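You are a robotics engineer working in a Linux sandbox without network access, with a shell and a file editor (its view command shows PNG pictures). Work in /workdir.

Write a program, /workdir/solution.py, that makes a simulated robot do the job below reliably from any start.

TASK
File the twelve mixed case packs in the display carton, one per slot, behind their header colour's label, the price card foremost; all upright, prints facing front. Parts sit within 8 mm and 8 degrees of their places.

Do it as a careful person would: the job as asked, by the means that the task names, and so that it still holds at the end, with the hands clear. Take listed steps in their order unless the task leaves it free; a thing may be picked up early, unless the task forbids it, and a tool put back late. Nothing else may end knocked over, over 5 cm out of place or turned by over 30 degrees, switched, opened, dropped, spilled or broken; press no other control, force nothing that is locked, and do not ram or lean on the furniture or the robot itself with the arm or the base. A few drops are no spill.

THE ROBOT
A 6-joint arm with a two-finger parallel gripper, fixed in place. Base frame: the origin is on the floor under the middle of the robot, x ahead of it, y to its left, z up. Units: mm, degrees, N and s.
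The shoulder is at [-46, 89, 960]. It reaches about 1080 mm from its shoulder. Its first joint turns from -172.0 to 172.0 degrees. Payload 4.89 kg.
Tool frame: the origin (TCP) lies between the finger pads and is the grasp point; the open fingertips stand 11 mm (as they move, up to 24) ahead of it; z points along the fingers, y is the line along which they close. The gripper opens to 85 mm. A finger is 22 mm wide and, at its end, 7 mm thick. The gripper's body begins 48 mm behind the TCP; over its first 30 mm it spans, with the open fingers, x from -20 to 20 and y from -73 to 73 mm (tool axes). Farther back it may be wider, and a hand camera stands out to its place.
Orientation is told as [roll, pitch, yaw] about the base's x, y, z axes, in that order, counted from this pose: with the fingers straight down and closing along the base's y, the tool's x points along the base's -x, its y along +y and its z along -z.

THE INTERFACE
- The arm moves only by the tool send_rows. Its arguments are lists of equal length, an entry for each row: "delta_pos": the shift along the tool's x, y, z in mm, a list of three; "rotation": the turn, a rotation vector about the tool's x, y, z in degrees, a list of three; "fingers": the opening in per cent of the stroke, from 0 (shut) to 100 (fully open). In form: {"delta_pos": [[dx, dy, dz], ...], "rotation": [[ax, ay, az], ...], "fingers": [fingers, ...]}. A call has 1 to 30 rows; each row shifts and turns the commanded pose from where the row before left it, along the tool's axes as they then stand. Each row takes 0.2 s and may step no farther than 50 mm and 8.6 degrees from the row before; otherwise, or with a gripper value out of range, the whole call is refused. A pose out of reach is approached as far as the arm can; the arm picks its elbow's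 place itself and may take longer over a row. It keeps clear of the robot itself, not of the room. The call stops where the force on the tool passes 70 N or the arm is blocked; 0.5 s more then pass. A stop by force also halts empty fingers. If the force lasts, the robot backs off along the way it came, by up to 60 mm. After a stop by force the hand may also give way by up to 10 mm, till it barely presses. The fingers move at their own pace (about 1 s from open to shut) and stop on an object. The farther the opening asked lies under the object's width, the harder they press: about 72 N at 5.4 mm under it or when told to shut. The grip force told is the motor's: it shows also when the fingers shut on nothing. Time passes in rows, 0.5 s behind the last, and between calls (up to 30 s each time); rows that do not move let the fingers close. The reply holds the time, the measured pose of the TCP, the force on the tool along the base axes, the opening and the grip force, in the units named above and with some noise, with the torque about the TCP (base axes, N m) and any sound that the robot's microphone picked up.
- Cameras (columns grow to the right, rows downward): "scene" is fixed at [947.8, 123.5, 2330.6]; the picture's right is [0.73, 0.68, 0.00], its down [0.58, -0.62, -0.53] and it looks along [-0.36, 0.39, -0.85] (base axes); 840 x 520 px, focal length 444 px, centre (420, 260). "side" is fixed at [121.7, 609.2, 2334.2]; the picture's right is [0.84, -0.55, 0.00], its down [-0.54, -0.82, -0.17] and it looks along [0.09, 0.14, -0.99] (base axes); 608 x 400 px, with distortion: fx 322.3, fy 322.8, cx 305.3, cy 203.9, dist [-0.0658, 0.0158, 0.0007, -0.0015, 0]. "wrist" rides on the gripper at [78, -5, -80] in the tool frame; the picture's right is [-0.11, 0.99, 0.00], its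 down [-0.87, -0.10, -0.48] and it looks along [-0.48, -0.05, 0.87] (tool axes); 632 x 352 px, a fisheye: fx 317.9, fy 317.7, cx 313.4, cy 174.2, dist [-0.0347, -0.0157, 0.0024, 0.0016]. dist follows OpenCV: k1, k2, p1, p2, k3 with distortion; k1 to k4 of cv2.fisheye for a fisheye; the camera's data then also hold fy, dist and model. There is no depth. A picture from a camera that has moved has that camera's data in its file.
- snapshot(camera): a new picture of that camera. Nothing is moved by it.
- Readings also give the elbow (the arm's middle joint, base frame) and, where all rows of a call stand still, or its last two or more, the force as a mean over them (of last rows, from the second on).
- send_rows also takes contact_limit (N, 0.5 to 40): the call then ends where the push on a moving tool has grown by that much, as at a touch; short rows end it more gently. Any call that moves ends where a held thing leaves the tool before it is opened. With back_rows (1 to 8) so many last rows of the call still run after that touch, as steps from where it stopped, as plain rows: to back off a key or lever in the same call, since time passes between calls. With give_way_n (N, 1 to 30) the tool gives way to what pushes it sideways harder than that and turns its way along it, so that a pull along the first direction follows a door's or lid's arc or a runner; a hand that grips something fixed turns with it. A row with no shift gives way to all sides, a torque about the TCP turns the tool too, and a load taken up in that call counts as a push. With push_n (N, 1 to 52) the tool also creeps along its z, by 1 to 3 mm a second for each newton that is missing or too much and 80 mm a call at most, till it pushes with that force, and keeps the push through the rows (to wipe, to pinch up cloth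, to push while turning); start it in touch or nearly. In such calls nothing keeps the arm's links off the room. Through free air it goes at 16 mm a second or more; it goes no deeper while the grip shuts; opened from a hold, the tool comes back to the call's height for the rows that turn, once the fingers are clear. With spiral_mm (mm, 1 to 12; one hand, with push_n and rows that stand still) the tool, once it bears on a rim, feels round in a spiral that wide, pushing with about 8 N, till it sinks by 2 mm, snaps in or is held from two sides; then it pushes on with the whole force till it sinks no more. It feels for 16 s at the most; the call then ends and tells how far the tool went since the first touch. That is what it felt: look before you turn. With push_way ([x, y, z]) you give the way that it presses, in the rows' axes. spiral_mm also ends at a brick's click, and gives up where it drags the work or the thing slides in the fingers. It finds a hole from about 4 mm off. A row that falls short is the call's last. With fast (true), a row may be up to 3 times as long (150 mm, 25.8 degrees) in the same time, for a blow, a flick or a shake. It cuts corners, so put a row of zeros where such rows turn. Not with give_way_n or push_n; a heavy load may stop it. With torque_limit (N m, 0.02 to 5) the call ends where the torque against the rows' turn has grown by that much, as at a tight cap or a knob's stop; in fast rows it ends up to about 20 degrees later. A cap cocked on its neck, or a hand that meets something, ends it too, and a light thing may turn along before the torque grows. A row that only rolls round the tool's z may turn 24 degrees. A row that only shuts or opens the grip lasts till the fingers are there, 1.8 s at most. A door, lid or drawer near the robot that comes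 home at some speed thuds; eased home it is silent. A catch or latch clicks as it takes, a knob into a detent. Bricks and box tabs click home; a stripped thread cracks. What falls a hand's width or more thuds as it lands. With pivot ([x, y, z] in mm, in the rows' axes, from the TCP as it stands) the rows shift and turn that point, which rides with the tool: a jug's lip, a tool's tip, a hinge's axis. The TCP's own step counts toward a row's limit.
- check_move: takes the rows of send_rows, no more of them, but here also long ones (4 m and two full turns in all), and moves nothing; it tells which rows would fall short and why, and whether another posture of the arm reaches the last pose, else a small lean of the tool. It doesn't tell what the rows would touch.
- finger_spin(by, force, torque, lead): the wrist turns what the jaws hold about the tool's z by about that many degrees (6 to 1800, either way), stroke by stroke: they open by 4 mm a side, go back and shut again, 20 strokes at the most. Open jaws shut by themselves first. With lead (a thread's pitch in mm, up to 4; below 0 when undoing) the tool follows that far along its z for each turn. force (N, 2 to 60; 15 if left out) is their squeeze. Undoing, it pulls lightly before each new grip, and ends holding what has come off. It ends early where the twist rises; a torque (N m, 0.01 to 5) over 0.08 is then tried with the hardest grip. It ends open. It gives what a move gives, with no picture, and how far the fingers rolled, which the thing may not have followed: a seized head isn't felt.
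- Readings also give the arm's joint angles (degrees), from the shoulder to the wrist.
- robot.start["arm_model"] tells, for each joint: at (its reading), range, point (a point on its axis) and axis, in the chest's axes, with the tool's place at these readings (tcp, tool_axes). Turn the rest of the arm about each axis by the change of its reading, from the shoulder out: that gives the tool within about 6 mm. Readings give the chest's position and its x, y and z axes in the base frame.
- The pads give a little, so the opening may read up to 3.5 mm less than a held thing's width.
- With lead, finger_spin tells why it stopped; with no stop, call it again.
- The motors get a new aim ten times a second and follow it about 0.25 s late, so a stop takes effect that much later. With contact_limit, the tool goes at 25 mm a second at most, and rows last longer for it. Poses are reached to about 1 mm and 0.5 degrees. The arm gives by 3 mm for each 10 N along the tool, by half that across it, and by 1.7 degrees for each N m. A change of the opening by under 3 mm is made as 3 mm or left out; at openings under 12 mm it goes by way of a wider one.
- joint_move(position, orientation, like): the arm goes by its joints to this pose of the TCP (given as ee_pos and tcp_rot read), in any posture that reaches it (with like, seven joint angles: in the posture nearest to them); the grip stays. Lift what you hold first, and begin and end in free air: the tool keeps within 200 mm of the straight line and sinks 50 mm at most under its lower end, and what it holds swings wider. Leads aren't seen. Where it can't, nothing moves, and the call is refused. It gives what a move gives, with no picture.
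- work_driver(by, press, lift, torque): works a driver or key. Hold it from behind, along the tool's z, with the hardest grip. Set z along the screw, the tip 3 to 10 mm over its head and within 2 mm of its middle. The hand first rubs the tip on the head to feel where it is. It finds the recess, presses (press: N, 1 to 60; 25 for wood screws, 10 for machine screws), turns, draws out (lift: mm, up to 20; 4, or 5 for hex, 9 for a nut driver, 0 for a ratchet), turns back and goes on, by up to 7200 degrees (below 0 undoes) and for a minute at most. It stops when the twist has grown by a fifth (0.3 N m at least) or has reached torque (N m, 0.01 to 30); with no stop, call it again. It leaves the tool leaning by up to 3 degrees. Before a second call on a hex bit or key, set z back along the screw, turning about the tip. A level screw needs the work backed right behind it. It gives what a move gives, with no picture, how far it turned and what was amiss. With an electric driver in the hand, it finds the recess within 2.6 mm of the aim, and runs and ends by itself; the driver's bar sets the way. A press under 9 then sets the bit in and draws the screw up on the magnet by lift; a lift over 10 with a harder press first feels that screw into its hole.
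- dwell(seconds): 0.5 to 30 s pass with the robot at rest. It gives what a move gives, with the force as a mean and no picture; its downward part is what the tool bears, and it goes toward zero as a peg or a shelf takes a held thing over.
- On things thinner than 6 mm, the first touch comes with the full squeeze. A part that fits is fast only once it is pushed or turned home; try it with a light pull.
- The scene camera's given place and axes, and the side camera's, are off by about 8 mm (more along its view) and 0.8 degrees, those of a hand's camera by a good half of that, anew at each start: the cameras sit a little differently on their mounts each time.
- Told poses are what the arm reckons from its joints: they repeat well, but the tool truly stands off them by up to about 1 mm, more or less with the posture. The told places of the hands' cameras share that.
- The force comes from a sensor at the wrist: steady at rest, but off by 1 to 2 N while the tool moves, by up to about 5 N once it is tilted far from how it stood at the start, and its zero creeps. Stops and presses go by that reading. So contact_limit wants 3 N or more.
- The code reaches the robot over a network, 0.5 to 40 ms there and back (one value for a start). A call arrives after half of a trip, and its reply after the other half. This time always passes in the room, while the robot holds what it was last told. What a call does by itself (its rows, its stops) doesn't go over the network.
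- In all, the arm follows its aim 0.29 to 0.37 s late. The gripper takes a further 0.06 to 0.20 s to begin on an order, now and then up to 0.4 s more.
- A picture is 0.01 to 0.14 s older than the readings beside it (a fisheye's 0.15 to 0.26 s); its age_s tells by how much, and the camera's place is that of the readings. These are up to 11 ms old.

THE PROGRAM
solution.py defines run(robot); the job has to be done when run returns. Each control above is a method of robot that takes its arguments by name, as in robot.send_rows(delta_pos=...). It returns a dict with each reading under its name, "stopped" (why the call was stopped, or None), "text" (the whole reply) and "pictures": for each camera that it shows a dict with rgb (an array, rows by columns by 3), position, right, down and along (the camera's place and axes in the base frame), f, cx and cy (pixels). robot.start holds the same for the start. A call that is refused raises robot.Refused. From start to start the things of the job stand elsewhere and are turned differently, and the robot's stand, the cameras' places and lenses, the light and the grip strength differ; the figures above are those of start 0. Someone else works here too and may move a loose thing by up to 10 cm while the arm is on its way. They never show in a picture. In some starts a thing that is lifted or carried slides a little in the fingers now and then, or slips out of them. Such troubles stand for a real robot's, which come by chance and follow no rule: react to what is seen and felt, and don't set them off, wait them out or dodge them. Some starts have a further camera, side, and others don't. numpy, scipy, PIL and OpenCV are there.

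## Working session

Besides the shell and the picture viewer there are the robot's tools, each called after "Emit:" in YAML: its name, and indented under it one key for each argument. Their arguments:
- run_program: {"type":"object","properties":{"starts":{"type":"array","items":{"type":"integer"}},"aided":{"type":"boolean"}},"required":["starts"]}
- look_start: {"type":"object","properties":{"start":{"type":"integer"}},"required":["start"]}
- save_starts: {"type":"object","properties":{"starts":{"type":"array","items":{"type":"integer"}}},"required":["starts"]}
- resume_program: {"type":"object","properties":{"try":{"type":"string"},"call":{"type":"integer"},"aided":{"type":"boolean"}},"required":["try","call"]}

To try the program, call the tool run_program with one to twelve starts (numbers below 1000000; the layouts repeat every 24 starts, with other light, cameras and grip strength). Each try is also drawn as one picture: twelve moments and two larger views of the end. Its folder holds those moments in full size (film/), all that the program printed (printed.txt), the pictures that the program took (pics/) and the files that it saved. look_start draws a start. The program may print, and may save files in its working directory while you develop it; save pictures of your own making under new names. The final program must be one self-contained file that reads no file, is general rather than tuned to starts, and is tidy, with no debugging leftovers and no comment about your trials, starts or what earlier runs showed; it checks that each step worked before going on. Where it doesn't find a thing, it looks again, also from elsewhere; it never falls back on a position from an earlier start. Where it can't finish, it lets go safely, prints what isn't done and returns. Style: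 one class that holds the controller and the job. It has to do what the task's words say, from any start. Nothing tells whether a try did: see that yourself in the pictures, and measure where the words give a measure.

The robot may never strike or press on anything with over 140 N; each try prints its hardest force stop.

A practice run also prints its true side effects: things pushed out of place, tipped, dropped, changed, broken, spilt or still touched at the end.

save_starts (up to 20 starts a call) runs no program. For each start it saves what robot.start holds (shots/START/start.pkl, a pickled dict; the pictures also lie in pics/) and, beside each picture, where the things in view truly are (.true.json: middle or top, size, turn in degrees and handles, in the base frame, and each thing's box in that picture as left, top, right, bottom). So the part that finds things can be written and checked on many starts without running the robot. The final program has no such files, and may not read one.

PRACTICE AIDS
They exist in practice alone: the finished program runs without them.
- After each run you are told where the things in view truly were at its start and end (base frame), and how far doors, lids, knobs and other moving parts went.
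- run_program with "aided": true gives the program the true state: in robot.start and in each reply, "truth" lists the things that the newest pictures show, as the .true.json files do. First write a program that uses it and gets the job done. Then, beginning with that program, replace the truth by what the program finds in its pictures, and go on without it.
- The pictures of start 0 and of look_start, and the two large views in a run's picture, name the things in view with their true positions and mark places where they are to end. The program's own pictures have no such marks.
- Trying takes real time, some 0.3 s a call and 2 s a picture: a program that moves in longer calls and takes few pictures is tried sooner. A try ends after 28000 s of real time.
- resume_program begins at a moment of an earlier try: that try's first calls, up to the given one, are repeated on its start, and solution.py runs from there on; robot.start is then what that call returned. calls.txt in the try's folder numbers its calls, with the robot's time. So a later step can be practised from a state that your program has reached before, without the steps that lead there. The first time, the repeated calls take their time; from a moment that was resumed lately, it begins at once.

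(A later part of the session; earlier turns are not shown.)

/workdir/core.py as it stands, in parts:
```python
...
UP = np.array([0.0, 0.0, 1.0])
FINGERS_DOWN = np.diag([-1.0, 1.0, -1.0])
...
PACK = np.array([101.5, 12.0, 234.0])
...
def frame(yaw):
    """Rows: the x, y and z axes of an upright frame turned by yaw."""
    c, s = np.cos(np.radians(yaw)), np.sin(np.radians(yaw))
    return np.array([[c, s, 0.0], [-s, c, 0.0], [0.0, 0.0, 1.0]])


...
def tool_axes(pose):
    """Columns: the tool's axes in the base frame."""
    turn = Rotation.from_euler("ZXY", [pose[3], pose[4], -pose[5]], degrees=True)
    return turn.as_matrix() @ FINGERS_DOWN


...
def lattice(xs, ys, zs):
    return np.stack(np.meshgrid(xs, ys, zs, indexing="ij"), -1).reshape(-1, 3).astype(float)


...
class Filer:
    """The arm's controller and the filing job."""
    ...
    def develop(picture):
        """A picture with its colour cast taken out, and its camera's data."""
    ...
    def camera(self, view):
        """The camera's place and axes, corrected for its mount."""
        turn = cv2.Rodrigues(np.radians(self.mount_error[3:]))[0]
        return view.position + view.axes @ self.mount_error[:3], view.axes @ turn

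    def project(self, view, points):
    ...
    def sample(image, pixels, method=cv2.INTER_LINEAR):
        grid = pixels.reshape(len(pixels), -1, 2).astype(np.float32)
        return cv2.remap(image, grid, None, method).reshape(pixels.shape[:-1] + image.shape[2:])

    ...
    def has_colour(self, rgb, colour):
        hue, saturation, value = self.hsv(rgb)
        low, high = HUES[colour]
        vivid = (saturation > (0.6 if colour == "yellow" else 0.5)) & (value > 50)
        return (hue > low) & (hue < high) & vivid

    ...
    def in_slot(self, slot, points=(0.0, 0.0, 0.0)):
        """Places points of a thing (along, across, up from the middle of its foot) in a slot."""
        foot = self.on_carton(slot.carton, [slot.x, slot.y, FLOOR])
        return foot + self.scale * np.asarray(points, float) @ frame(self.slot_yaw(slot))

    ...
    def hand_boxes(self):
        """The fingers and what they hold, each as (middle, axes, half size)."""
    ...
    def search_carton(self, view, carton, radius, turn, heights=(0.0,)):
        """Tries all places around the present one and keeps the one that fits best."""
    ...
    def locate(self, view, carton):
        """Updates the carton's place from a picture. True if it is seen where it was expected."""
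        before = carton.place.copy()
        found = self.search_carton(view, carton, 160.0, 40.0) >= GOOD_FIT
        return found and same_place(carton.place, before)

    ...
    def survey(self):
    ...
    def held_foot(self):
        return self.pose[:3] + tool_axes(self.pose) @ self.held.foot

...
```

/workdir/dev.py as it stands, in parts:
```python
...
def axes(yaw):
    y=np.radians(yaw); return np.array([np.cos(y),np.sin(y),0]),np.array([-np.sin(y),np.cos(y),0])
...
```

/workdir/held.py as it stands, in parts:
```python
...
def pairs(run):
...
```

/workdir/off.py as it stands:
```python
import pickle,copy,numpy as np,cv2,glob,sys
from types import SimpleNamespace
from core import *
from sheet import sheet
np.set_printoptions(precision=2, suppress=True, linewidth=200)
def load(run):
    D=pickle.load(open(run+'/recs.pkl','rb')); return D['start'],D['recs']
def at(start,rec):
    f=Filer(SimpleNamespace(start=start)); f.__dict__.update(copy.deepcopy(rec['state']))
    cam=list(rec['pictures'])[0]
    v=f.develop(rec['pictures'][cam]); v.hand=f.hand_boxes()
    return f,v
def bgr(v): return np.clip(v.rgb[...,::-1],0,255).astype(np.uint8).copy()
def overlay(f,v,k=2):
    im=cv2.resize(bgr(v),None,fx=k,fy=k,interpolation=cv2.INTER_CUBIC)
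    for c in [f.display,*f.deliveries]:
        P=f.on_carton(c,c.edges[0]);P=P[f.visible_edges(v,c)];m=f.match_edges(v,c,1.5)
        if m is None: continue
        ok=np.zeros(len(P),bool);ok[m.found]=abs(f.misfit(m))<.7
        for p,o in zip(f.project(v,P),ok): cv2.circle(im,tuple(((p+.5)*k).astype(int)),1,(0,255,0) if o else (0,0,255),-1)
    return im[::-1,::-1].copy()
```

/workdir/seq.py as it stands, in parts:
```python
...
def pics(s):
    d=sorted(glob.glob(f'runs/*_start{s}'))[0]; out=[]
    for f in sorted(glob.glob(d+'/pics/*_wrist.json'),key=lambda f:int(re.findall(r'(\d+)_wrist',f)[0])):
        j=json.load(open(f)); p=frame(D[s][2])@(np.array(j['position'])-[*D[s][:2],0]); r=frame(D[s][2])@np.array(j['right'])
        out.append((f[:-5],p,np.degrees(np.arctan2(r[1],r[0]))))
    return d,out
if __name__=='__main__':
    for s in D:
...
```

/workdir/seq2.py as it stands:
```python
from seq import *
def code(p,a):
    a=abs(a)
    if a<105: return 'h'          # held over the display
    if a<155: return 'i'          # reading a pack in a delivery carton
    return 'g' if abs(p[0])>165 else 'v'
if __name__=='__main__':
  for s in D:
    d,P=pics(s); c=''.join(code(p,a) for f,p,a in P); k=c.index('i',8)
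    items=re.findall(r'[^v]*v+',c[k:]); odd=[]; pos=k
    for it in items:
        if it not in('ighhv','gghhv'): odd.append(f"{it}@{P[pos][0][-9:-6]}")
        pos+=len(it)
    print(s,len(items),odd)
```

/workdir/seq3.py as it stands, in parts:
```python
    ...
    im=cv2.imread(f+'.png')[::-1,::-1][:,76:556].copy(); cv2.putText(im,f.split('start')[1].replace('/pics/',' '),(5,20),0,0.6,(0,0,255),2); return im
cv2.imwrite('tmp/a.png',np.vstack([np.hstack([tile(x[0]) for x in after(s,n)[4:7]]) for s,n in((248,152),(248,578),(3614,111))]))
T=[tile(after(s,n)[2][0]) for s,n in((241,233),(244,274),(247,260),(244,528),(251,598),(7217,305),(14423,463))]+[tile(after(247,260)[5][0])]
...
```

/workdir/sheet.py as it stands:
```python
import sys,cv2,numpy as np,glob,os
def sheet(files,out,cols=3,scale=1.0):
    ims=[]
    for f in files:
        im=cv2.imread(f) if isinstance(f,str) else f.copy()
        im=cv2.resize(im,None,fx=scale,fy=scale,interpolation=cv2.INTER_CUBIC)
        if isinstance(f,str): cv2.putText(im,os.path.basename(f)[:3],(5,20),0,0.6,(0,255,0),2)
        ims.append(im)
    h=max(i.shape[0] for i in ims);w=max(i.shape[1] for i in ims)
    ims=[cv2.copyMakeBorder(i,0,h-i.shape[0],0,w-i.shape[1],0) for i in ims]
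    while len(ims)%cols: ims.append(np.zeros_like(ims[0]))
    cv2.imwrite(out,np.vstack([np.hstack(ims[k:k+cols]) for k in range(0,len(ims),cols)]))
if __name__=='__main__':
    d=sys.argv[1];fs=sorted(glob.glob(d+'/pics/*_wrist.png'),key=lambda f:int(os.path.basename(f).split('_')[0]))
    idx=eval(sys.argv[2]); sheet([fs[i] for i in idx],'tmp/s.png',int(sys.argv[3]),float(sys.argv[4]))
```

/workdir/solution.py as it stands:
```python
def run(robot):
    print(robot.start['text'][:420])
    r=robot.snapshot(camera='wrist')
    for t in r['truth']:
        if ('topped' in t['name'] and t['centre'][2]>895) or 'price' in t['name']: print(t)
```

Emit:
resume_program:
  try: "032_start30000"
  call: 152
  aided: true

```text
start 30000: the program ran to its end; ended at 262 s after 1 calls; force stops 0; side effects: filed b6 on the floor; picture: runs/033_start30000/film.png
truly, at the start (base frame, mm): yellow-topped case pack middle [175.0, 787.0, 874.0], turned 63.0 degrees; teal-topped case pack middle [205.0, 772.0, 874.0], turned 63.0 degrees; pink-topped case pack middle [236.0, 757.0, 874.0], turned 63.0 degrees; pink-topped case pack middle [266.0, 742.0, 874.0], turned 63.0 degrees; yellow-topped case pack middle [326.0, 711.0, 874.0], turned 63.0 degrees; teal-topped case pack middle [296.0, 727.0, 874.0], turned 63.0 degrees; pink-topped case pack middle [715.0, 286.0, 874.0], turned -125.0 degrees; yellow-topped case pack middle [771.0, 247.0, 874.0], turned -125.0 degrees; teal-topped case pack middle [660.0, 325.0, 874.0], turned -125.0 degrees; yellow-topped case pack middle [632.0, 344.0, 874.0], turned -125.0 degrees; teal-topped case pack middle [744.0, 266.0, 874.0], turned -125.0 degrees; pink-topped case pack middle [688.0, 305.0, 874.0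], turned -125.0 degrees; price card middle [651.0, 229.0, 802.0], turned -35.0 degrees; delivery carton middle [240.0, 735.0, 780.0], turned -27.0 degrees; display carton middle [468.0, 514.0, 780.0], turned -36.0 degrees; bare phone case middle [445.0, 820.0, 758.0], turned -53.0 degrees
truly, at the end (base frame, mm): yellow-topped case pack middle [175.0, 787.0, 874.0], turned 63.0 degrees; teal-topped case pack middle [205.0, 772.0, 874.0], turned 63.0 degrees; pink-topped case pack middle [236.0, 757.0, 874.0], turned 63.0 degrees; pink-topped case pack middle [266.0, 742.0, 874.0], turned 63.0 degrees; yellow-topped case pack middle [326.0, 711.0, 874.0], turned 63.0 degrees; teal-topped case pack middle [296.0, 727.0, 874.0], turned 63.0 degrees; pink-topped case pack middle [715.0, 286.0, 874.0], turned -125.0 degrees; yellow-topped case pack middle [771.0, 247.0, 874.0], turned -125.0 degrees; teal-topped case pack middle [590.0, 499.0, 874.0], turned -36.0 degrees; yellow-topped case pack middle [413.0, 621.0, 874.0], turned -36.0 degrees; teal-topped case pack middle [744.0, 266.0, 874.0], turned -125.0 degrees; pink-topped case pack middle [381.0, 224.0, 210.0], turned 16.0 degrees; price card middle [654.0, 233.0, 802.0], turned -35.0 degrees; delivery carton middle [689.0, 283.0, 780.0], turned -35.0 degrees; display carton middle [468.0, 514.0, 780.0], turned -36.0 degrees
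time: 262.0
ee_pos: [532.8, 265.2, 1109.8]
tcp_rot: [-0.3, -0.2, 84.9]
wrist_force: [1.2, -0.3, -0.6]
ft_torque: [0.05, 0.16, 0.0]
grip_width: 0.0
grasp_force: 72.5
joint angles: [15.0, 4.4, 0.0, 90.4, 95.2, 89.9, -70.0]
elbow: [90.1, 14.8, 1383.9]
joints allow a turn about the tool's z of: [240.0, -100.0]
chest position: [0.3, 0.1, 959.9]
chest axes: [[1.0, 0.0, -0.0001], [0.0, 1.0, 0.0], [0.0001, 0.0, 1.0]]
heard: 
{'name': 'price card', 'centre': [654.0, 233.0, 802.0], 'size': [199.0, 3.0, 90.0], 'yaw': -35.0, 'tilt': 8, 'foot_top_z': [757.0, 846.0]}
```

Emit:
resume_program:
  try: "032_start30000"
  call: 151
  aided: true

```text
start 30000: the program ran to its end; ended at 260 s after 1 calls; force stops 0; side effects: filed b6 is still touched; picture: runs/034_start30000/film.png
truly, at the start (base frame, mm): yellow-topped case pack middle [175.0, 787.0, 874.0], turned 63.0 degrees; teal-topped case pack middle [205.0, 772.0, 874.0], turned 63.0 degrees; pink-topped case pack middle [236.0, 757.0, 874.0], turned 63.0 degrees; pink-topped case pack middle [266.0, 742.0, 874.0], turned 63.0 degrees; yellow-topped case pack middle [326.0, 711.0, 874.0], turned 63.0 degrees; teal-topped case pack middle [296.0, 727.0, 874.0], turned 63.0 degrees; pink-topped case pack middle [715.0, 286.0, 874.0], turned -125.0 degrees; yellow-topped case pack middle [771.0, 247.0, 874.0], turned -125.0 degrees; teal-topped case pack middle [660.0, 325.0, 874.0], turned -125.0 degrees; yellow-topped case pack middle [632.0, 344.0, 874.0], turned -125.0 degrees; teal-topped case pack middle [744.0, 266.0, 874.0], turned -125.0 degrees; pink-topped case pack middle [688.0, 305.0, 874.0], turned -125.0 degrees; price card middle [651.0, 229.0, 802.0], turned -35.0 degrees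; delivery carton middle [240.0, 735.0, 780.0], turned -27.0 degrees; display carton middle [468.0, 514.0, 780.0], turned -36.0 degrees; bare phone case middle [445.0, 820.0, 758.0], turned -53.0 degrees
truly, at the end (base frame, mm): yellow-topped case pack middle [175.0, 787.0, 874.0], turned 63.0 degrees; teal-topped case pack middle [205.0, 772.0, 874.0], turned 63.0 degrees; pink-topped case pack middle [236.0, 757.0, 874.0], turned 63.0 degrees; pink-topped case pack middle [266.0, 742.0, 874.0], turned 63.0 degrees; yellow-topped case pack middle [326.0, 711.0, 874.0], turned 63.0 degrees; teal-topped case pack middle [296.0, 727.0, 874.0], turned 63.0 degrees; pink-topped case pack middle [715.0, 286.0, 874.0], turned -125.0 degrees; yellow-topped case pack middle [771.0, 247.0, 874.0], turned -125.0 degrees; teal-topped case pack middle [590.0, 499.0, 874.0], turned -36.0 degrees; yellow-topped case pack middle [413.0, 621.0, 874.0], turned -36.0 degrees; teal-topped case pack middle [744.0, 266.0, 874.0], turned -125.0 degrees; pink-topped case pack middle [685.0, 307.0, 907.0], turned -125.0 degrees; price card middle [651.0, 229.0, 802.0], turned -35.0 degrees; delivery carton middle [689.0, 283.0, 780.0], turned -35.0 degrees; screen glass middle [823.0, 420.0, 762.0], turned -83.0 degrees; customer phone middle [823.0, 420.0, 757.0], turned -83.0 degrees
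time: 259.5
ee_pos: [685.6, 307.7, 1044.0]
tcp_rot: [0.2, 0.1, 55.0]
wrist_force: [0.4, 0.1, -0.8]
ft_torque: [-0.01, 0.06, -0.01]
grip_width: 1.9
grasp_force: 84.9
joint angles: [15.1, 27.5, 0.0, 69.9, 97.2, 89.9, -39.9]
elbow: [248.1, 57.8, 1336.9]
joints allow a turn about the tool's z of: [210.0, -130.0]
chest position: [0.2, 0.1, 959.9]
chest axes: [[1.0, 0.0, 0.0], [0.0, 1.0, 0.0], [0.0, 0.0, 1.0]]
{'name': 'pink-topped case pack', 'centre': [685.0, 307.0, 907.0], 'size': [102.0, 12.0, 234.0], 'yaw': -125.0, 'tilt': 0, 'foot_top_z': [790.0, 1024.0]}
{'name': 'price card', 'centre': [651.0, 229.0, 802.0], 'size': [199.0, 3.0, 90.0], 'yaw': -35.0, 'tilt': 0, 'foot_top_z': [757.0, 847.0]}
```

```bash
cd /workdir && cp good_v2.py solution.py; grep -h -B2 "left the\|leaves\|no longer" runs/0[123]*/log.txt | grep " mv " | cut -c1-260 | head -24
```

```text
  #266 mv carry 526.9 [856.2, 341.7, 1048.3] [-0.4, -5.1, 38.4] [-0.1, 0.5, -0.4] 0.0 ['stopped in row 6: the held thing left the tool; the commanded pose is now the measured one']
  #275 mv carry 479.9 [377.4, 668.9, 1019.4] [-0.3, 0.1, 42.3] [-0.3, -0.9, 0.6] 0.0 ['stopped in row 4: the held thing left the tool; the commanded pose is now the measured one']
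  #71 mv carry 97.8 [757.6, 377.6, 1063.0] [0.0, -0.1, 48.3] [-0.7, 0.4, -0.7] 0.0 ['stopped in row 5: the held thing left the tool; the commanded pose is now the measured one']
  #275 mv carry 484.7 [447.7, 698.8, 1062.6] [-0.3, 0.2, 49.4] [-0.2, 0.1, -0.6] 0.0 ['stopped in row 5: the held thing left the tool; the commanded pose is now the measured one']
  #101 mv carry 161.1 [660.5, 402.2, 1059.3] [0.2, -0.2, 47.8] [0.0, -0.3, -0.9] 0.0 ['stopped in row 5: the held thing left the tool; the commanded pose is now the measured one']
  #371 mv carry 746.0 [401.9, 694.7, 1022.6] [0.0, -0.1, 38.2] [-0.7, 0.3, -1.1] 0.0 ['stopped in row 5: the held thing left the tool; the commanded pose is now the measured one']
  #149 mv carry 260.8 [813.0, 329.4, 1062.3] [-0.1, 0.0, 48.3] [-0.4, 0.7, -0.7] 0.0 ['stopped in row 5: the held thing left the tool; the commanded pose is now the measured one']
  #458 mv carry 862.2 [494.7, 772.8, 1036.7] [-0.1, -8.2, 39.0] [-0.1, 1.1, -0.3] 0.0 ['stopped in row 5: the held thing left the tool; the commanded pose is now the measured one']
  #561 mv carry 1050.2 [938.2, 154.0, 1036.7] [0.2, -9.8, 40.2] [0.0, 0.9, 0.3] 0.0 ['stopped in row 5: the held thing left the tool; the commanded pose is now the measured one']
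  #70 mv carry 95.4 [744.8, 306.2, 1074.8] [-0.2, -0.3, 46.3] [0.1, 0.4, -0.7] 0.0 ['stopped in row 5: the held thing left the tool; the commanded pose is now the measured one']
```

```bash
cd /workdir && cat > pairs.py <<'EOF'
"""Collects (picture at the grasp, later picture, true shift in the fingers) from the aided runs."""
from off import *
import os
out=[]
for d in sorted(glob.glob('runs/0*_start*')):
    if int(d[5:8])<14 or not os.path.exists(d+'/recs.pkl'): continue
    try: st,R=load(d)
    except Exception: continue
    ref=None
    for i,r in enumerate(R):
        s=r['state']; h=s.get('held')
        if h is None or 'wrist' not in r['pictures'] or not r['truth']: ref=None; continue
        A=tool_axes(s['pose']); mid=h.foot+h.axes[2]*h.size[2]*s['scale']/2
        T=[t for t in r['truth'] if ('topped case' if h.size[2]>100 else 'price') in t['name']]
        if not T: continue
        t=min(T,key=lambda t:np.linalg.norm(t['centre']-s['pose'][:3]-A@mid)); e=h.axes@((t['centre']-s['pose'][:3])@A-mid)
        item=dict(run=d,i=i,pic=r['pictures']['wrist'],state={k:s[k] for k in('pose','mount_error','scale','held')},e=e,tilt=t['tilt'],name=t['name'],tag=r['tag'])
        if 'close_on' in r['tag']: ref=item
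        elif ref is not None and abs(e[1])<8: out.append((ref,item)); ref=None
pickle.dump(out,open('tmp/pairs.pkl','wb')); print(len(out))
for k,(a,b) in enumerate(out):
    if abs(b['e']-a['e'])[[0,2]].max()>2.5: print(k,b['run'][5:],b['name'][:5],(b['e']-a['e']).round(0),b['tilt'],end=' | ')
EOF
python3 pairs.py
```

```text
392
38 014_start16 yello [ -2.  -1. -16.] 1 | 67 014_start5 teal- [-0. -0. -3.] 0 | 77 017_start16 teal- [ 0. -0. -4.] 0 | 82 017_start16 teal- [ 1. -0. -6.] 0 | 86 017_start16 yello [ -0.  -1. -30.] 1 | 90 017_start18 teal- [ 0. -0. -3.] 0 | 92 017_start18 yello [ 0. -1. -6.] 1 | 94 017_start18 pink- [  1.  -1. -32.] 0 | 95 017_start18 teal- [ 0. -1. -4.] 0 | 96 017_start18 yello [ 0. -0. -3.] 1 | 100 017_start18 yello [ 1. -0. -6.] 0 | 108 017_start19 pink- [ 1. -0. -3.] 0 | 113 017_start19 teal- [ 0.  0. -3.] 0 | 114 017_start19 yello [  1.  -1. -29.] 0 | 122 017_start20 pink- [-0.  1. -6.] 0 | 123 017_start20 pink- [ 0. -0. -6.] 1 | 126 017_start20 yello [ 0. -0. -6.] 0 | 177 017_start5 pink- [ 0. -0. -4.] 1 | 178 017_start5 yello [ 0.  1. -3.] 1 | 182 021_start115 price [-1. -0. -3.] 5 | 187 021_start115 pink- [-1. -2. -6.] 1 | 191 021_start115 teal- [-1. -1. -4.] 0 | 199 021_start20 yello [ 0.  0. -6.] 0 | 213 021_start28 pink- [-0.  1. -9.] 0 | 218 021_start28 teal- [ 1. -1. -7.] 0 | 263 021_start53 pink- [-1. -1. -5.] 0 | 284 022_start115 yello [-1.  0. -5.] 1 | 285 022_start115 yello [ 0.  0. -5.] 1 | 292 022_start115 pink- [-1.  1. -5.] 1 | 294 022_start115 pink- [-1. -1. -7.] 1 | 297 022_start115 yello [-0.  0. -5.] 0 | 300 022_start19 yello [  0.   1. -33.] 0 | 307 022_start19 pink- [-1.  1. -5.] 0 | 315 022_start2 pink- [ 0. -0. -9.] 0 | 337 022_start20 yello [  0.  -1. -24.] 0 | 342 030_start241 pink- [-1.  1. -4.] 0 | 355 030_start244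 pink- [ 0. -0. -4.] 0 | 358 030_start244 yello [  1.  -0. -24.] 0 | 361 030_start244 teal- [-0.  0. -3.] 1 | 362 030_start244 yello [ 1. -0. -6.] 0 | 371 030_start247 teal- [-0.  0. -6.] 1 | 372 030_start247 yello [-1. -1. -3.] 1 | 375 030_start247 teal- [-0. -0. -5.] 0 | 377 030_start247 teal- [ 1. -1. -3.] 0 | 378 030_start248 teal- [-0.  1. -3.] 0 | 379 030_start248 yello [-1. -0. -8.] 0 | 383 030_start248 yello [ 1.  1. -5.] 0 | 390 030_start248 pink- [ 0.  1. -6.] 1 | 
```

```bash
cd /workdir && cat > pv.py <<'EOF'
from off import *
P=pickle.load(open('tmp/pairs.pkl','rb'))
def mk(it):
    f=Filer.__new__(Filer); f.__dict__.update(it['state']); return f,f.develop(it['pic'])
def held_pts(f,pts):
    A=tool_axes(f.pose); return f.held_foot()+f.scale*pts@f.held.axes@A.T
if __name__=='__main__':
    rows=[[],[]]
    for k in map(int,sys.argv[1:]):
        for j,it in enumerate(P[k]):
            f,v=mk(it); im=bgr(v); W,_,H=f.held.size
            for p in f.project(v,held_pts(f,lattice([-W/2,0],0,[H]))): cv2.circle(im,tuple(p.astype(int)),3,(0,255,0),1)
            im=im[:,220:400].copy(); cv2.putText(im,f"{k} {it['e'][2]:.0f}",(3,16),0,.5,(0,0,255),2); rows[j].append(im)
        print(k,((f.camera(v)[0]-f.pose[:3])@tool_axes(f.pose)).round(0),end=' ')
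    cv2.imwrite('tmp/a.png',np.vstack([np.hstack(r) for r in rows]))
EOF
python3 pv.py 86 94 114 300 337 358 213 182
```

```text
86 [ 81.   0. -86.] 94 [ 76.   1. -68.] 114 [ 81.  -2. -78.] 300 [ 81.  -2. -77.] 337 [ 80.  -8. -84.] 358 [ 78.   4. -88.] 213 [ 84.   5. -84.] 182 [ 82.   3. -87.] 
```

View /workdir/tmp/a.png

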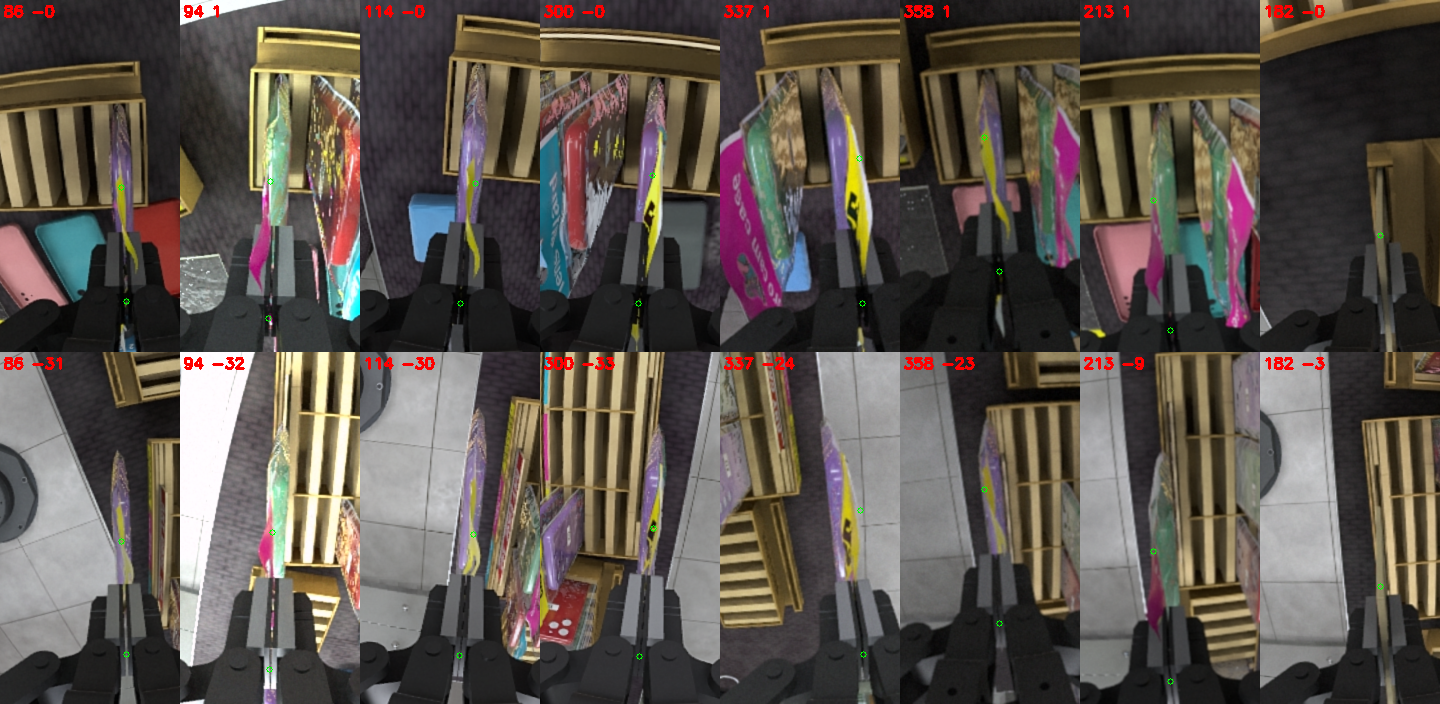

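```bash
cd /workdir && cat > cover.py <<'EOF'
from pv import *
def patch(it):
    f,v=mk(it); ys=np.arange(-8,8.1,.5); zs=np.arange(-12,21.,1.)
    pts=f.pose[:3]+lattice(11.,ys,zs)@tool_axes(f.pose).T
    return f,f.sample(v.rgb,f.project(v,pts)).reshape(len(ys),len(zs),3)
R=[]
for k,(a,b) in enumerate(P):
    if 'price' in a['name']: continue
    o=[k,a['e'][2]-b['e'][2]]
    for it in (a,b):
        f,rgb=patch(it); m=np.any([f.has_colour(rgb,c) for c in HUES],axis=0); o+=[m.any(0).sum(),m.sum()/2]
    R.append(o)
R=np.array(R); np.set_printoptions(precision=2)
big=R[:,1]>12
print('k slide levels0 area0 levels1 area1'); print(R[big].round(0))
S=R[~big]; print('unslid: lowest levels after'); print(S[np.argsort(S[:,4])[:8]].round(0))
print('lowest area ratio',np.sort(S[:,5]/(S[:,3]+1e-9))[:12],'big',R[big,5]/R[big,3]); print('lowest level ratio',np.sort(S[:,4]/(S[:,2]+1e-9))[:12],'big',R[big,4]/R[big,2])
print('area0 lowest',np.sort(R[:,3])[:10])
EOF
python3 cover.py
```

```text
k slide levels0 area0 levels1 area1
[[ 38.  16.  27.  49.   1.   1.]
 [ 86.  30.  20.  39.   0.   0.]
 [ 94.  32.  29. 107.   0.   0.]
 [114.  29.  26.  45.   0.   0.]
 [300.  33.  28.  68.   0.   0.]
 [337.  24.  29.  97.   0.   0.]
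 [358.  24.  20.  51.   0.   0.]]
unslid: lowest levels after
[[285.   5.  19.  23.   0.   0.]
 [168.   1.  17.  14.   0.   0.]
 [178.   3.   4.   2.   0.   0.]
 [181.   0.  20.  24.   0.   0.]
 [217.   1.   8.   9.   0.   0.]
 [379.   8.  21.  36.   0.   0.]
 [367.  -0.  20.  22.   1.   2.]
 [286.   0.  20.  24.   1.   0.]]
lowest area ratio [0.   0.   0.   0.   0.   0.   0.02 0.03 0.06 0.09 0.09 0.13] big [0.02 0.   0.   0.   0.   0.   0.  ]
lowest level ratio [0.   0.   0.   0.   0.   0.   0.05 0.05 0.06 0.08 0.12 0.15] big [0.04 0.   0.   0.   0.   0.   0.  ]
area0 lowest [ 2.   9.  11.  12.5 14.5 16.5 21.  21.  21.5 22.5]
```

```bash
cd /workdir && sed -i 's/m=np.any(\[f.has_colour(rgb,c) for c in HUES\],axis=0); o+=\[m.any(0).sum(),m.sum()\/2\]/c=np.ptp(rgb,axis=2); m=c>float(sys.argv[1]); o+=[m.any(0).sum(),m.sum()\/2]/' cover.py && python3 cover.py 16 && python3 pv.py 285 168 178 181 217 379 367 38
```

```text
k slide levels0 area0 levels1 area1
[[ 38.  16.  33. 104.  19.  46.]
 [ 86.  30.  30. 116.  21.  32.]
 [ 94.  32.  32. 169.  28.  68.]
 [114.  29.  31. 124.   6.  12.]
 [300.  33.  30. 109.   0.   0.]
 [337.  24.  31. 146.   5.  14.]
 [358.  24.  26. 128.  10.  20.]]
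unslid: lowest levels after
[[285.   5.  30.  80.  16.  33.]
 [342.   4.  31.  82.  18.  48.]
 [178.   3.  23.  53.  18.  42.]
 [122.   6.  24. 152.  18.  88.]
 [383.   5.  28.  92.  18.  40.]
 [213.   9.  29. 177.  18.  99.]
 [123.   6.  24. 133.  19.  98.]
 [315.   9.  28.  96.  20.  64.]]
lowest area ratio [0.41 0.41 0.42 0.44 0.48 0.5  0.52 0.53 0.54 0.54 0.55 0.55] big [0.44 0.28 0.4  0.1  0.   0.09 0.16]
lowest level ratio [0.53 0.58 0.62 0.64 0.71 0.74 0.75 0.76 0.76 0.77 0.78 0.78] big [0.58 0.7  0.88 0.19 0.   0.16 0.38]
area0 lowest [53.  56.5 61.5 66.5 67.5 68.5 71.5 72.  73.5 74. ]
285 [ 82.   3. -86.] 168 [ 83.   7. -75.] 178 [ 83.   7. -76.] 181 [ 82.   3. -87.] 217 [ 84.   5. -83.] 379 [ 81.   3. -85.] 367 [ 85.   6. -73.] 38 [ 81.   0. -87.] 
```

View /workdir/tmp/a.png

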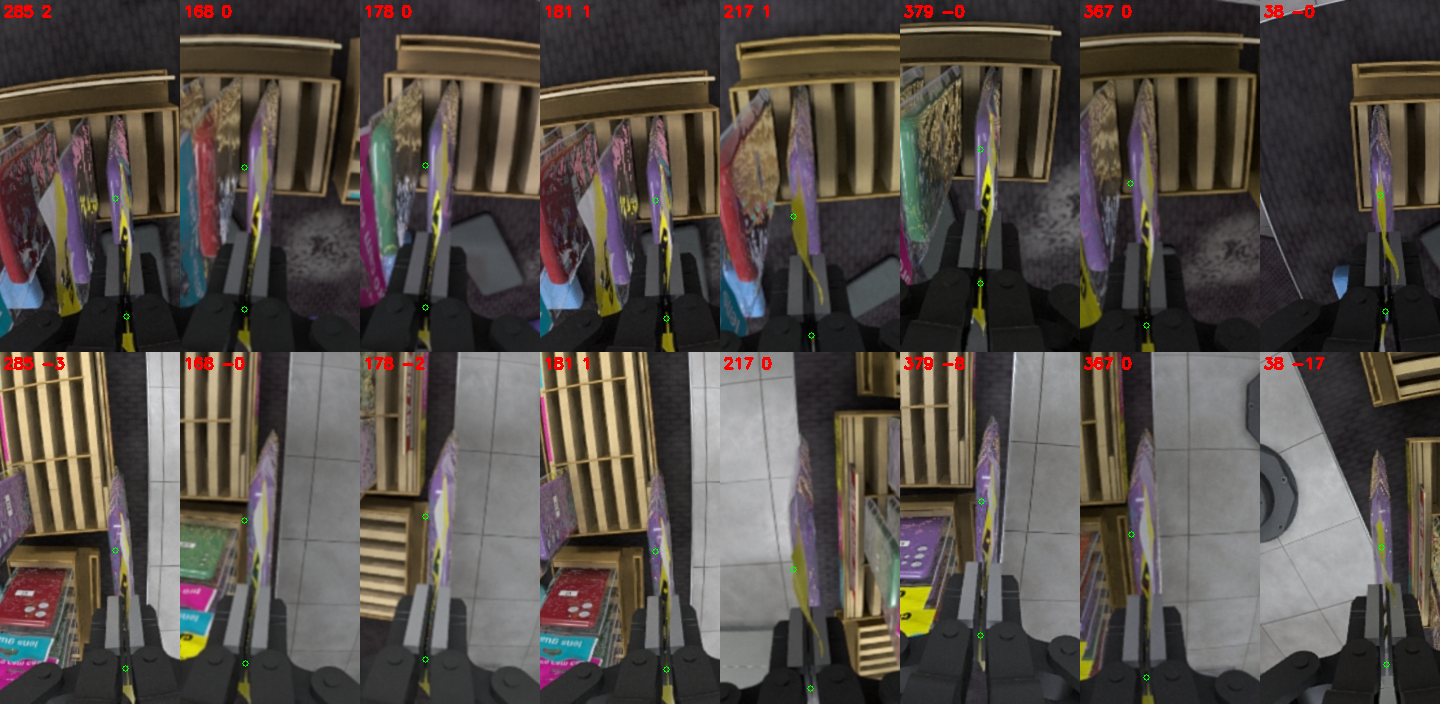

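```bash
cd /workdir && cat > cover2.py <<'EOF'
from pv import *
ys=np.arange(-8,8.1,.5); zs=np.arange(-12,21.,1.)
def patch(it):
    f,v=mk(it); pts=f.pose[:3]+lattice(11.,ys,zs)@tool_axes(f.pose).T
    return f.sample(v.rgb,f.project(v,pts)).reshape(len(ys),len(zs),3)
f=Filer.__new__(Filer)
Q=[(k,a['e'][2]-b['e'][2],a['name'].split('-')[0],patch(a),patch(b)) for k,(a,b) in enumerate(P) if 'price' not in a['name']]
big=np.array([q[1]>12 for q in Q])
for own in (0,1):
  for floor in (0,10,20):
    for zmax in (20,14):
        def m(rgb,kind):
            rgb=rgb[:,zs<=zmax]; h=f.hsv(rgb)[0]; ok=np.any([(h>HUES[c][0])&(h<HUES[c][1]) for c in ([kind] if own else HUES)],axis=0)
            return (np.maximum(np.ptp(rgb,axis=2)-floor,0)*ok).mean()
        A=np.array([[m(q[3],q[2]),m(q[4],q[2])] for q in Q]); r=A[:,1]/A[:,0]
        print('own',own,'floor',floor,'zmax',zmax,'unslid',np.sort(r[~big])[:5],'big',r[big],'min ref',A[:,0].min().round(2))
EOF
python3 cover2.py
```

```text
own 0 floor 0 zmax 20 unslid [0.2  0.24 0.24 0.25 0.25] big [0.34 0.14 0.1  0.07 0.01 0.02 0.02] min ref 4.6
own 0 floor 0 zmax 14 unslid [0.16 0.21 0.21 0.22 0.25] big [0.22 0.07 0.07 0.02 0.01 0.01 0.01] min ref 3.65
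own 0 floor 10 zmax 20 unslid [0.15 0.16 0.17 0.18 0.19] big [0.22 0.07 0.07 0.04 0.   0.01 0.  ] min ref 3.16
own 0 floor 10 zmax 14 unslid [0.12 0.15 0.16 0.16 0.18] big [0.12 0.02 0.04 0.   0.   0.   0.  ] min ref 2.33
own 0 floor 20 zmax 20 unslid [0.09 0.1  0.1  0.12 0.12] big [0.16 0.04 0.07 0.02 0.   0.   0.  ] min ref 2.17
own 0 floor 20 zmax 14 unslid [0.08 0.08 0.08 0.09 0.12] big [0.07 0.01 0.03 0.   0.   0.   0.  ] min ref 1.51
own 1 floor 0 zmax 20 unslid [0.2  0.23 0.24 0.25 0.26] big [0.33 0.14 0.03 0.03 0.01 0.01 0.01] min ref 4.57
own 1 floor 0 zmax 14 unslid [0.17 0.22 0.22 0.23 0.25] big [0.22 0.07 0.04 0.   0.01 0.   0.  ] min ref 3.63
own 1 floor 10 zmax 20 unslid [0.15 0.17 0.17 0.18 0.19] big [0.22 0.07 0.03 0.02 0.   0.   0.  ] min ref 3.16
own 1 floor 10 zmax 14 unslid [0.12 0.15 0.16 0.16 0.18] big [0.12 0.02 0.03 0.   0.   0.   0.  ] min ref 2.33
own 1 floor 20 zmax 20 unslid [0.09 0.1  0.1  0.12 0.12] big [0.16 0.04 0.02 0.01 0.   0.   0.  ] min ref 2.17
own 1 floor 20 zmax 14 unslid [0.08 0.08 0.08 0.09 0.12] big [0.07 0.01 0.03 0.   0.   0.   0.  ] min ref 1.51
```

Emit:
save_starts:
  starts: [30000,30026,30052,30078,30104,30130,30156,30182,30208,30234,30260,30286]

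```text
shots/30000: start.pkl, pics/000_scene.true.json, pics/000_wrist.true.json, pics/000_side.true.json
shots/30026: start.pkl, pics/000_scene.true.json, pics/000_wrist.true.json, pics/000_side.true.json
shots/30052: start.pkl, pics/000_scene.true.json, pics/000_wrist.true.json, pics/000_side.true.json
shots/30078: start.pkl, pics/000_scene.true.json, pics/000_wrist.true.json, pics/000_side.true.json
shots/30104: start.pkl, pics/000_scene.true.json, pics/000_wrist.true.json, pics/000_side.true.json
shots/30130: start.pkl, pics/000_scene.true.json, pics/000_wrist.true.json, pics/000_side.true.json
shots/30156: start.pkl, pics/000_scene.true.json, pics/000_wrist.true.json, pics/000_side.true.json
shots/30182: start.pkl, pics/000_scene.true.json, pics/000_wrist.true.json, pics/000_side.true.json
shots/30208: start.pkl, pics/000_scene.true.json, pics/000_wrist.true.json, pics/000_side.true.json
shots/30234: start.pkl, pics/000_scene.true.json, pics/000_wrist.true.json, pics/000_side.true.json
shots/30260: start.pkl, pics/000_scene.true.json, pics/000_wrist.true.json, pics/000_side.true.json
shots/30286: start.pkl, pics/000_scene.true.json, pics/000_wrist.true.json, pics/000_side.true.json
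```

```bash
cd /workdir && cat > replay2.py <<'EOF'
"""Rebuilds the program's state at each picture taken with a thing in the hand, and repeats its locate."""
import copy
from replay import *
def states(st):
    start=pickle.load(open(f'shots/{st}/start.pkl','rb')); f=R(SimpleNamespace(start=start)); f.P=pics(st)[1]; f.k=0
    ax=lambda p:Rotation.from_matrix(np.array([p[k] for k in('right','down','along')]).T).as_matrix()
    rel=tool_axes(f.pose).T@ax(start['pictures']['wrist'])
    f.survey(); base=f.display.place.copy(); rest=f.P[f.k+1:]; cur=None; out=[]
    for n,(name,p,a) in enumerate(rest):
        if code(p,a)!='h':
            if cur: cur.full=True; cur=None
            continue
        pic=load(name); A=ax(pic)@rel.T; y,l,t=Rotation.from_matrix(A@FINGERS_DOWN).as_euler('ZXY',degrees=True)
        f.pose=np.r_[pic['position']-A@f.eye,y,l,-t]; f.reading=dict(grip_width=2.0)
        if cur is None:
            src=next((s for c in sorted(f.deliveries,key=lambda c:not c.card.full) for s in ([c.card] if c.card.full and sum(x.full for x in c.packs)<=2 else [x for x in c.packs if x.full])),None)
            if src: src.full=False
            size=src.size if src else PACK
        tilt=round(f.pose[5]); axs=tool_axes([0,0,0,0,0,tilt])
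        f.held=SimpleNamespace(size=size,tilt=tilt,axes=axs,foot=-UP*(size[2]*f.scale-12.5)@axs)
        cur=min(f.display.slots,key=lambda s:np.linalg.norm((f.in_slot(s)-f.held_foot())[:2]))
        v=f.develop(pic); v.hand=f.hand_boxes(); b=f.display.place.copy()
        snap=copy.deepcopy({k:f.__dict__[k] for k in('pose','mount_error','bloom','scale','display','deliveries','held','reading')})
        q=f.search_carton(v,f.display,160.,40.); d=f.display.place-base
        out.append(dict(name=name,state=snap,q=q,d=np.r_[frame(base[3])@d[:3],d[3]],slot=(cur.x,cur.y),base=base))
    return out
if __name__=='__main__':
    S=[s for s in D if s%24 not in(2,19) and s!=30000]
    O=Pool(4).map(states,S); pickle.dump(dict(zip(S,O)),open('tmp/holds.pkl','wb'))
    np.set_printoptions(precision=1,suppress=True)
    for o in sum(O,[]):
        if abs(o['d'][:2]).max()>2.5: print(o['name'][14:-6],o['slot'],round(o['q'],2),o['d'])
    print(len(sum(O,[])),sum(o['q']<.5 for o in sum(O,[])))
EOF
nproc; time OMP_NUM_THREADS=1 OPENBLAS_NUM_THREADS=1 python3 replay2.py
```

```text
2
8418/pics/578 (-108.0, -40.5) 0.84 [ 2.9 -0.2  0.  -0.3]
30208/pics/586 (-108.0, -40.5) 0.68 [-0.2  3.9  0.   0.2]
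890 22
real	6m49.661s
user	13m8.607s
sys	0m10.234s
```

```bash
cd /workdir && cat > h2.py <<'EOF'
import pickle,sys,cv2,numpy as np
from core import *
np.set_printoptions(precision=1,suppress=True)
H=pickle.load(open('tmp/holds.pkl','rb')); rows=[]
for s,lo,hi in((30286,518,700),(30130,88,260),(30156,533,640),(2413,242,340)):
    T=[]
    for o in H[s]:
        n=int(o['name'][-9:-6])
        if lo<=n<=hi:
            f=Filer.__new__(Filer); f.__dict__.update(o['state']); p=frame(o['base'][3])@(f.held_foot()-o['base'][:3])-[o['slot'][0]*f.scale,o['slot'][1]*f.scale,0]
            print(s,n,o['slot'],'q',round(o['q'],2),'d',o['d'][[0,1,3]],'foot',p,'lean,tilt',f.pose[4:])
            im=cv2.imread(o['name']+'.png')[:300,200:440].copy(); cv2.putText(im,f'{s} {n}',(3,16),0,.5,(0,0,255),2); T.append(im)
    rows.append(np.hstack(T[:3]))
cv2.imwrite('tmp/a.png',np.vstack([np.hstack(rows[:2]),np.hstack(rows[2:])]))
EOF
python3 h2.py; sed -n '464,498p' runs/032_start30286/calls.txt | awk '{printf "%s:%s%s ",$1,$2,substr($4,2,1)}'
```

```text
30286 518 (0.0, -66.0) q 0.73 d [-0.1  0.   0.1] foot [  0.8 -60.5 134.2] lean,tilt [-0.5  0.2]
30286 521 (0.0, -8.5) q 0.4 d [-0.1  0.   0.1] foot [-1.2  1.3 98.5] lean,tilt [ 0.3 -0.3]
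30286 538 (0.0, -8.5) q 0.38 d [-0.1  0.   0.1] foot [-11.    0.3  96.8] lean,tilt [ 0.1 -0.1]
30286 552 (0.0, -8.5) q 0.2 d [-0.1  0.   0.1] foot [-9.  -0.2 97. ] lean,tilt [-0.   0.1]
30286 567 (0.0, -8.5) q 0.1 d [-0.1  0.   0.1] foot [-6.9 -0.1 96.9] lean,tilt [0.1 0.1]
30286 581 (0.0, -8.5) q 0.23 d [-0.1  0.   0.1] foot [-5.9 -0.7 97.2] lean,tilt [-0.2 -0.2]
30286 597 (0.0, -8.5) q 0.39 d [-0.1  0.   0.1] foot [-4.6 -2.7 96.9] lean,tilt [-0.4 -0.2]
30286 638 (0.0, -8.5) q 0.65 d [-0.1  0.4 -0. ] foot [17.1 -1.  97.4] lean,tilt [-0.   0.1]
30286 652 (0.0, -8.5) q 0.41 d [-0.1  0.4 -0. ] foot [ 8.7  0.5 97.2] lean,tilt [ 0.1 -0.3]
30286 667 (0.0, -8.5) q 0.5 d [-0.1  0.4 -0. ] foot [ 9.3 -1.4 97.1] lean,tilt [-0.2 -0.1]
30286 679 (0.0, -8.5) q 0.39 d [-0.1  0.4 -0. ] foot [ 6.4 -1.  97.1] lean,tilt [-0.2 -0.2]
30286 693 (0.0, -8.5) q 0.5 d [-0.1  0.4 -0. ] foot [ 4.2  0.6 97.2] lean,tilt [ 0.3 -0.3]
30130 88 (-108.0, -40.5) q 0.88 d [0.  0.1 0.1] foot [ -1.4 -88.5 143.8] lean,tilt [-0.3 -0.3]
30130 92 (-108.0, 55.5) q 0.89 d [ 0.  -0.4 -0.1] foot [  0.8   2.2 106.4] lean,tilt [0.5 0.1]
30130 105 (-108.0, 55.5) q 0.89 d [ 0.2 -0.6 -0.1] foot [ -0.2  -0.2 105.7] lean,tilt [-0.1 -0.3]
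30130 122 (-108.0, 55.5) q 0.89 d [ 0.2 -0.4 -0.1] foot [ -0.5   0.7 105.5] lean,tilt [ 0.  -0.1]
30130 145 (-108.0, 55.5) q 0.92 d [ 0.4 -0.6 -0.1] foot [ -2.    0.2 105.8] lean,tilt [ 0.1 -0.1]
30130 169 (-108.0, 55.5) q 0.9 d [ 0.  -0.4 -0.1] foot [ -4.1  -1.2 105.2] lean,tilt [-0.3  0.3]
30130 195 (-108.0, 55.5) q 0.91 d [ 0.3 -0.4 -0.1] foot [ -7.   -0.4 105. ] lean,tilt [ 0.2 -0.1]
30130 223 (-108.0, 55.5) q 0.89 d [ 0.2 -0.4 -0.1] foot [ -3.9  -0.8 106. ] lean,tilt [-0.1  0.1]
30130 244 (-108.0, 55.5) q 0.89 d [ 0.  -0.3 -0.1] foot [ -2.9  -0.9 105.8] lean,tilt [0. 0.]
30156 533 (-108.0, -40.5) q 0.64 d [-0.5 -0.   0.1] foot [  0.6 -50.2 133.9] lean,tilt [ 0.2 -0.2]
30156 536 (-108.0, -40.5) q 0.66 d [-0.4  0.3  0.2] foot [-0.5 -0.3 98.4] lean,tilt [ 0.  -0.2]
30156 546 (-108.0, -40.5) q 0.74 d [-0.2  0.4  0.2] foot [ 2.3 -1.3 98.8] lean,tilt [-0.3 -0.5]
30156 563 (-108.0, -40.5) q 0.79 d [-0.2  0.   0.1] foot [-1.2 -0.3 97.3] lean,tilt [ 0.  -0.4]
30156 579 (-108.0, -40.5) q 0.7 d [-0.   0.3  0.1] foot [-3.6 -0.  98.1] lean,tilt [ 0.  -0.3]
30156 597 (-108.0, -40.5) q 0.79 d [-0.1  0.1  0.2] foot [-0.6  1.  98.5] lean,tilt [0.1 0.1]
30156 615 (-108.0, -40.5) q 0.74 d [-0.2  0.5  0.3] foot [ 0.3 -1.9 97.9] lean,tilt [-0.4 -0.2]
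2413 242 (0.0, -66.0) q 0.87 d [0.3 0.1 0.1] foot [ -0.5 -93.1 142.6] lean,tilt [ 0.  -0.1]
2413 245 (0.0, 23.5) q 0.89 d [ 0.1 -0.4 -0. ] foot [ -0.7  -0.  102.9] lean,tilt [ 0.  -0.1]
2413 262 (0.0, 23.5) q 0.9 d [-0.2 -0.5 -0. ] foot [  0.4  -0.8 104.3] lean,tilt [0.1 0.2]
2413 289 (0.0, 23.5) q 0.88 d [-0.1 -0.4 -0. ] foot [ -1.4  -0.4 103.5] lean,tilt [ 0.3 -0.1]
2413 302 (0.0, 23.5) q 0.9 d [-0.2 -0.3 -0. ] foot [ -3.5  -1.7 104. ] lean,tilt [-0.2 -0.2]
2413 318 (0.0, 23.5) q 0.9 d [-0.2 -0.1  0. ] foot [ -2.   -0.5 103.8] lean,tilt [-0.1 -0.1]
2413 334 (0.0, 23.5) q 0.89 d [-0.3 -0.3 -0. ] foot [ -1.6  -0.8 103.3] lean,tilt [-0.1 -0.5]
464:883.0n 465:886.0e 466:887.1w 467:887.1n 468:888.8e 469:895.5e 470:897.5e 471:899.4e 472:901.3e 473:903.1e 474:907.1e 475:908.4e 476:912.7e 477:914.5e 478:916.7e 479:918.5e 480:920.7e 481:923.3e 482:924.4w 483:924.4n 484:926.2e 485:932.8e 486:937.1e 487:938.3e 488:939.5e 489:940.7e 490:944.2e 491:946.0e 492:947.7e 493:949.5e 494:951.9e 495:954.5e 496:955.5w 497:955.5n 498:957.3e 
```

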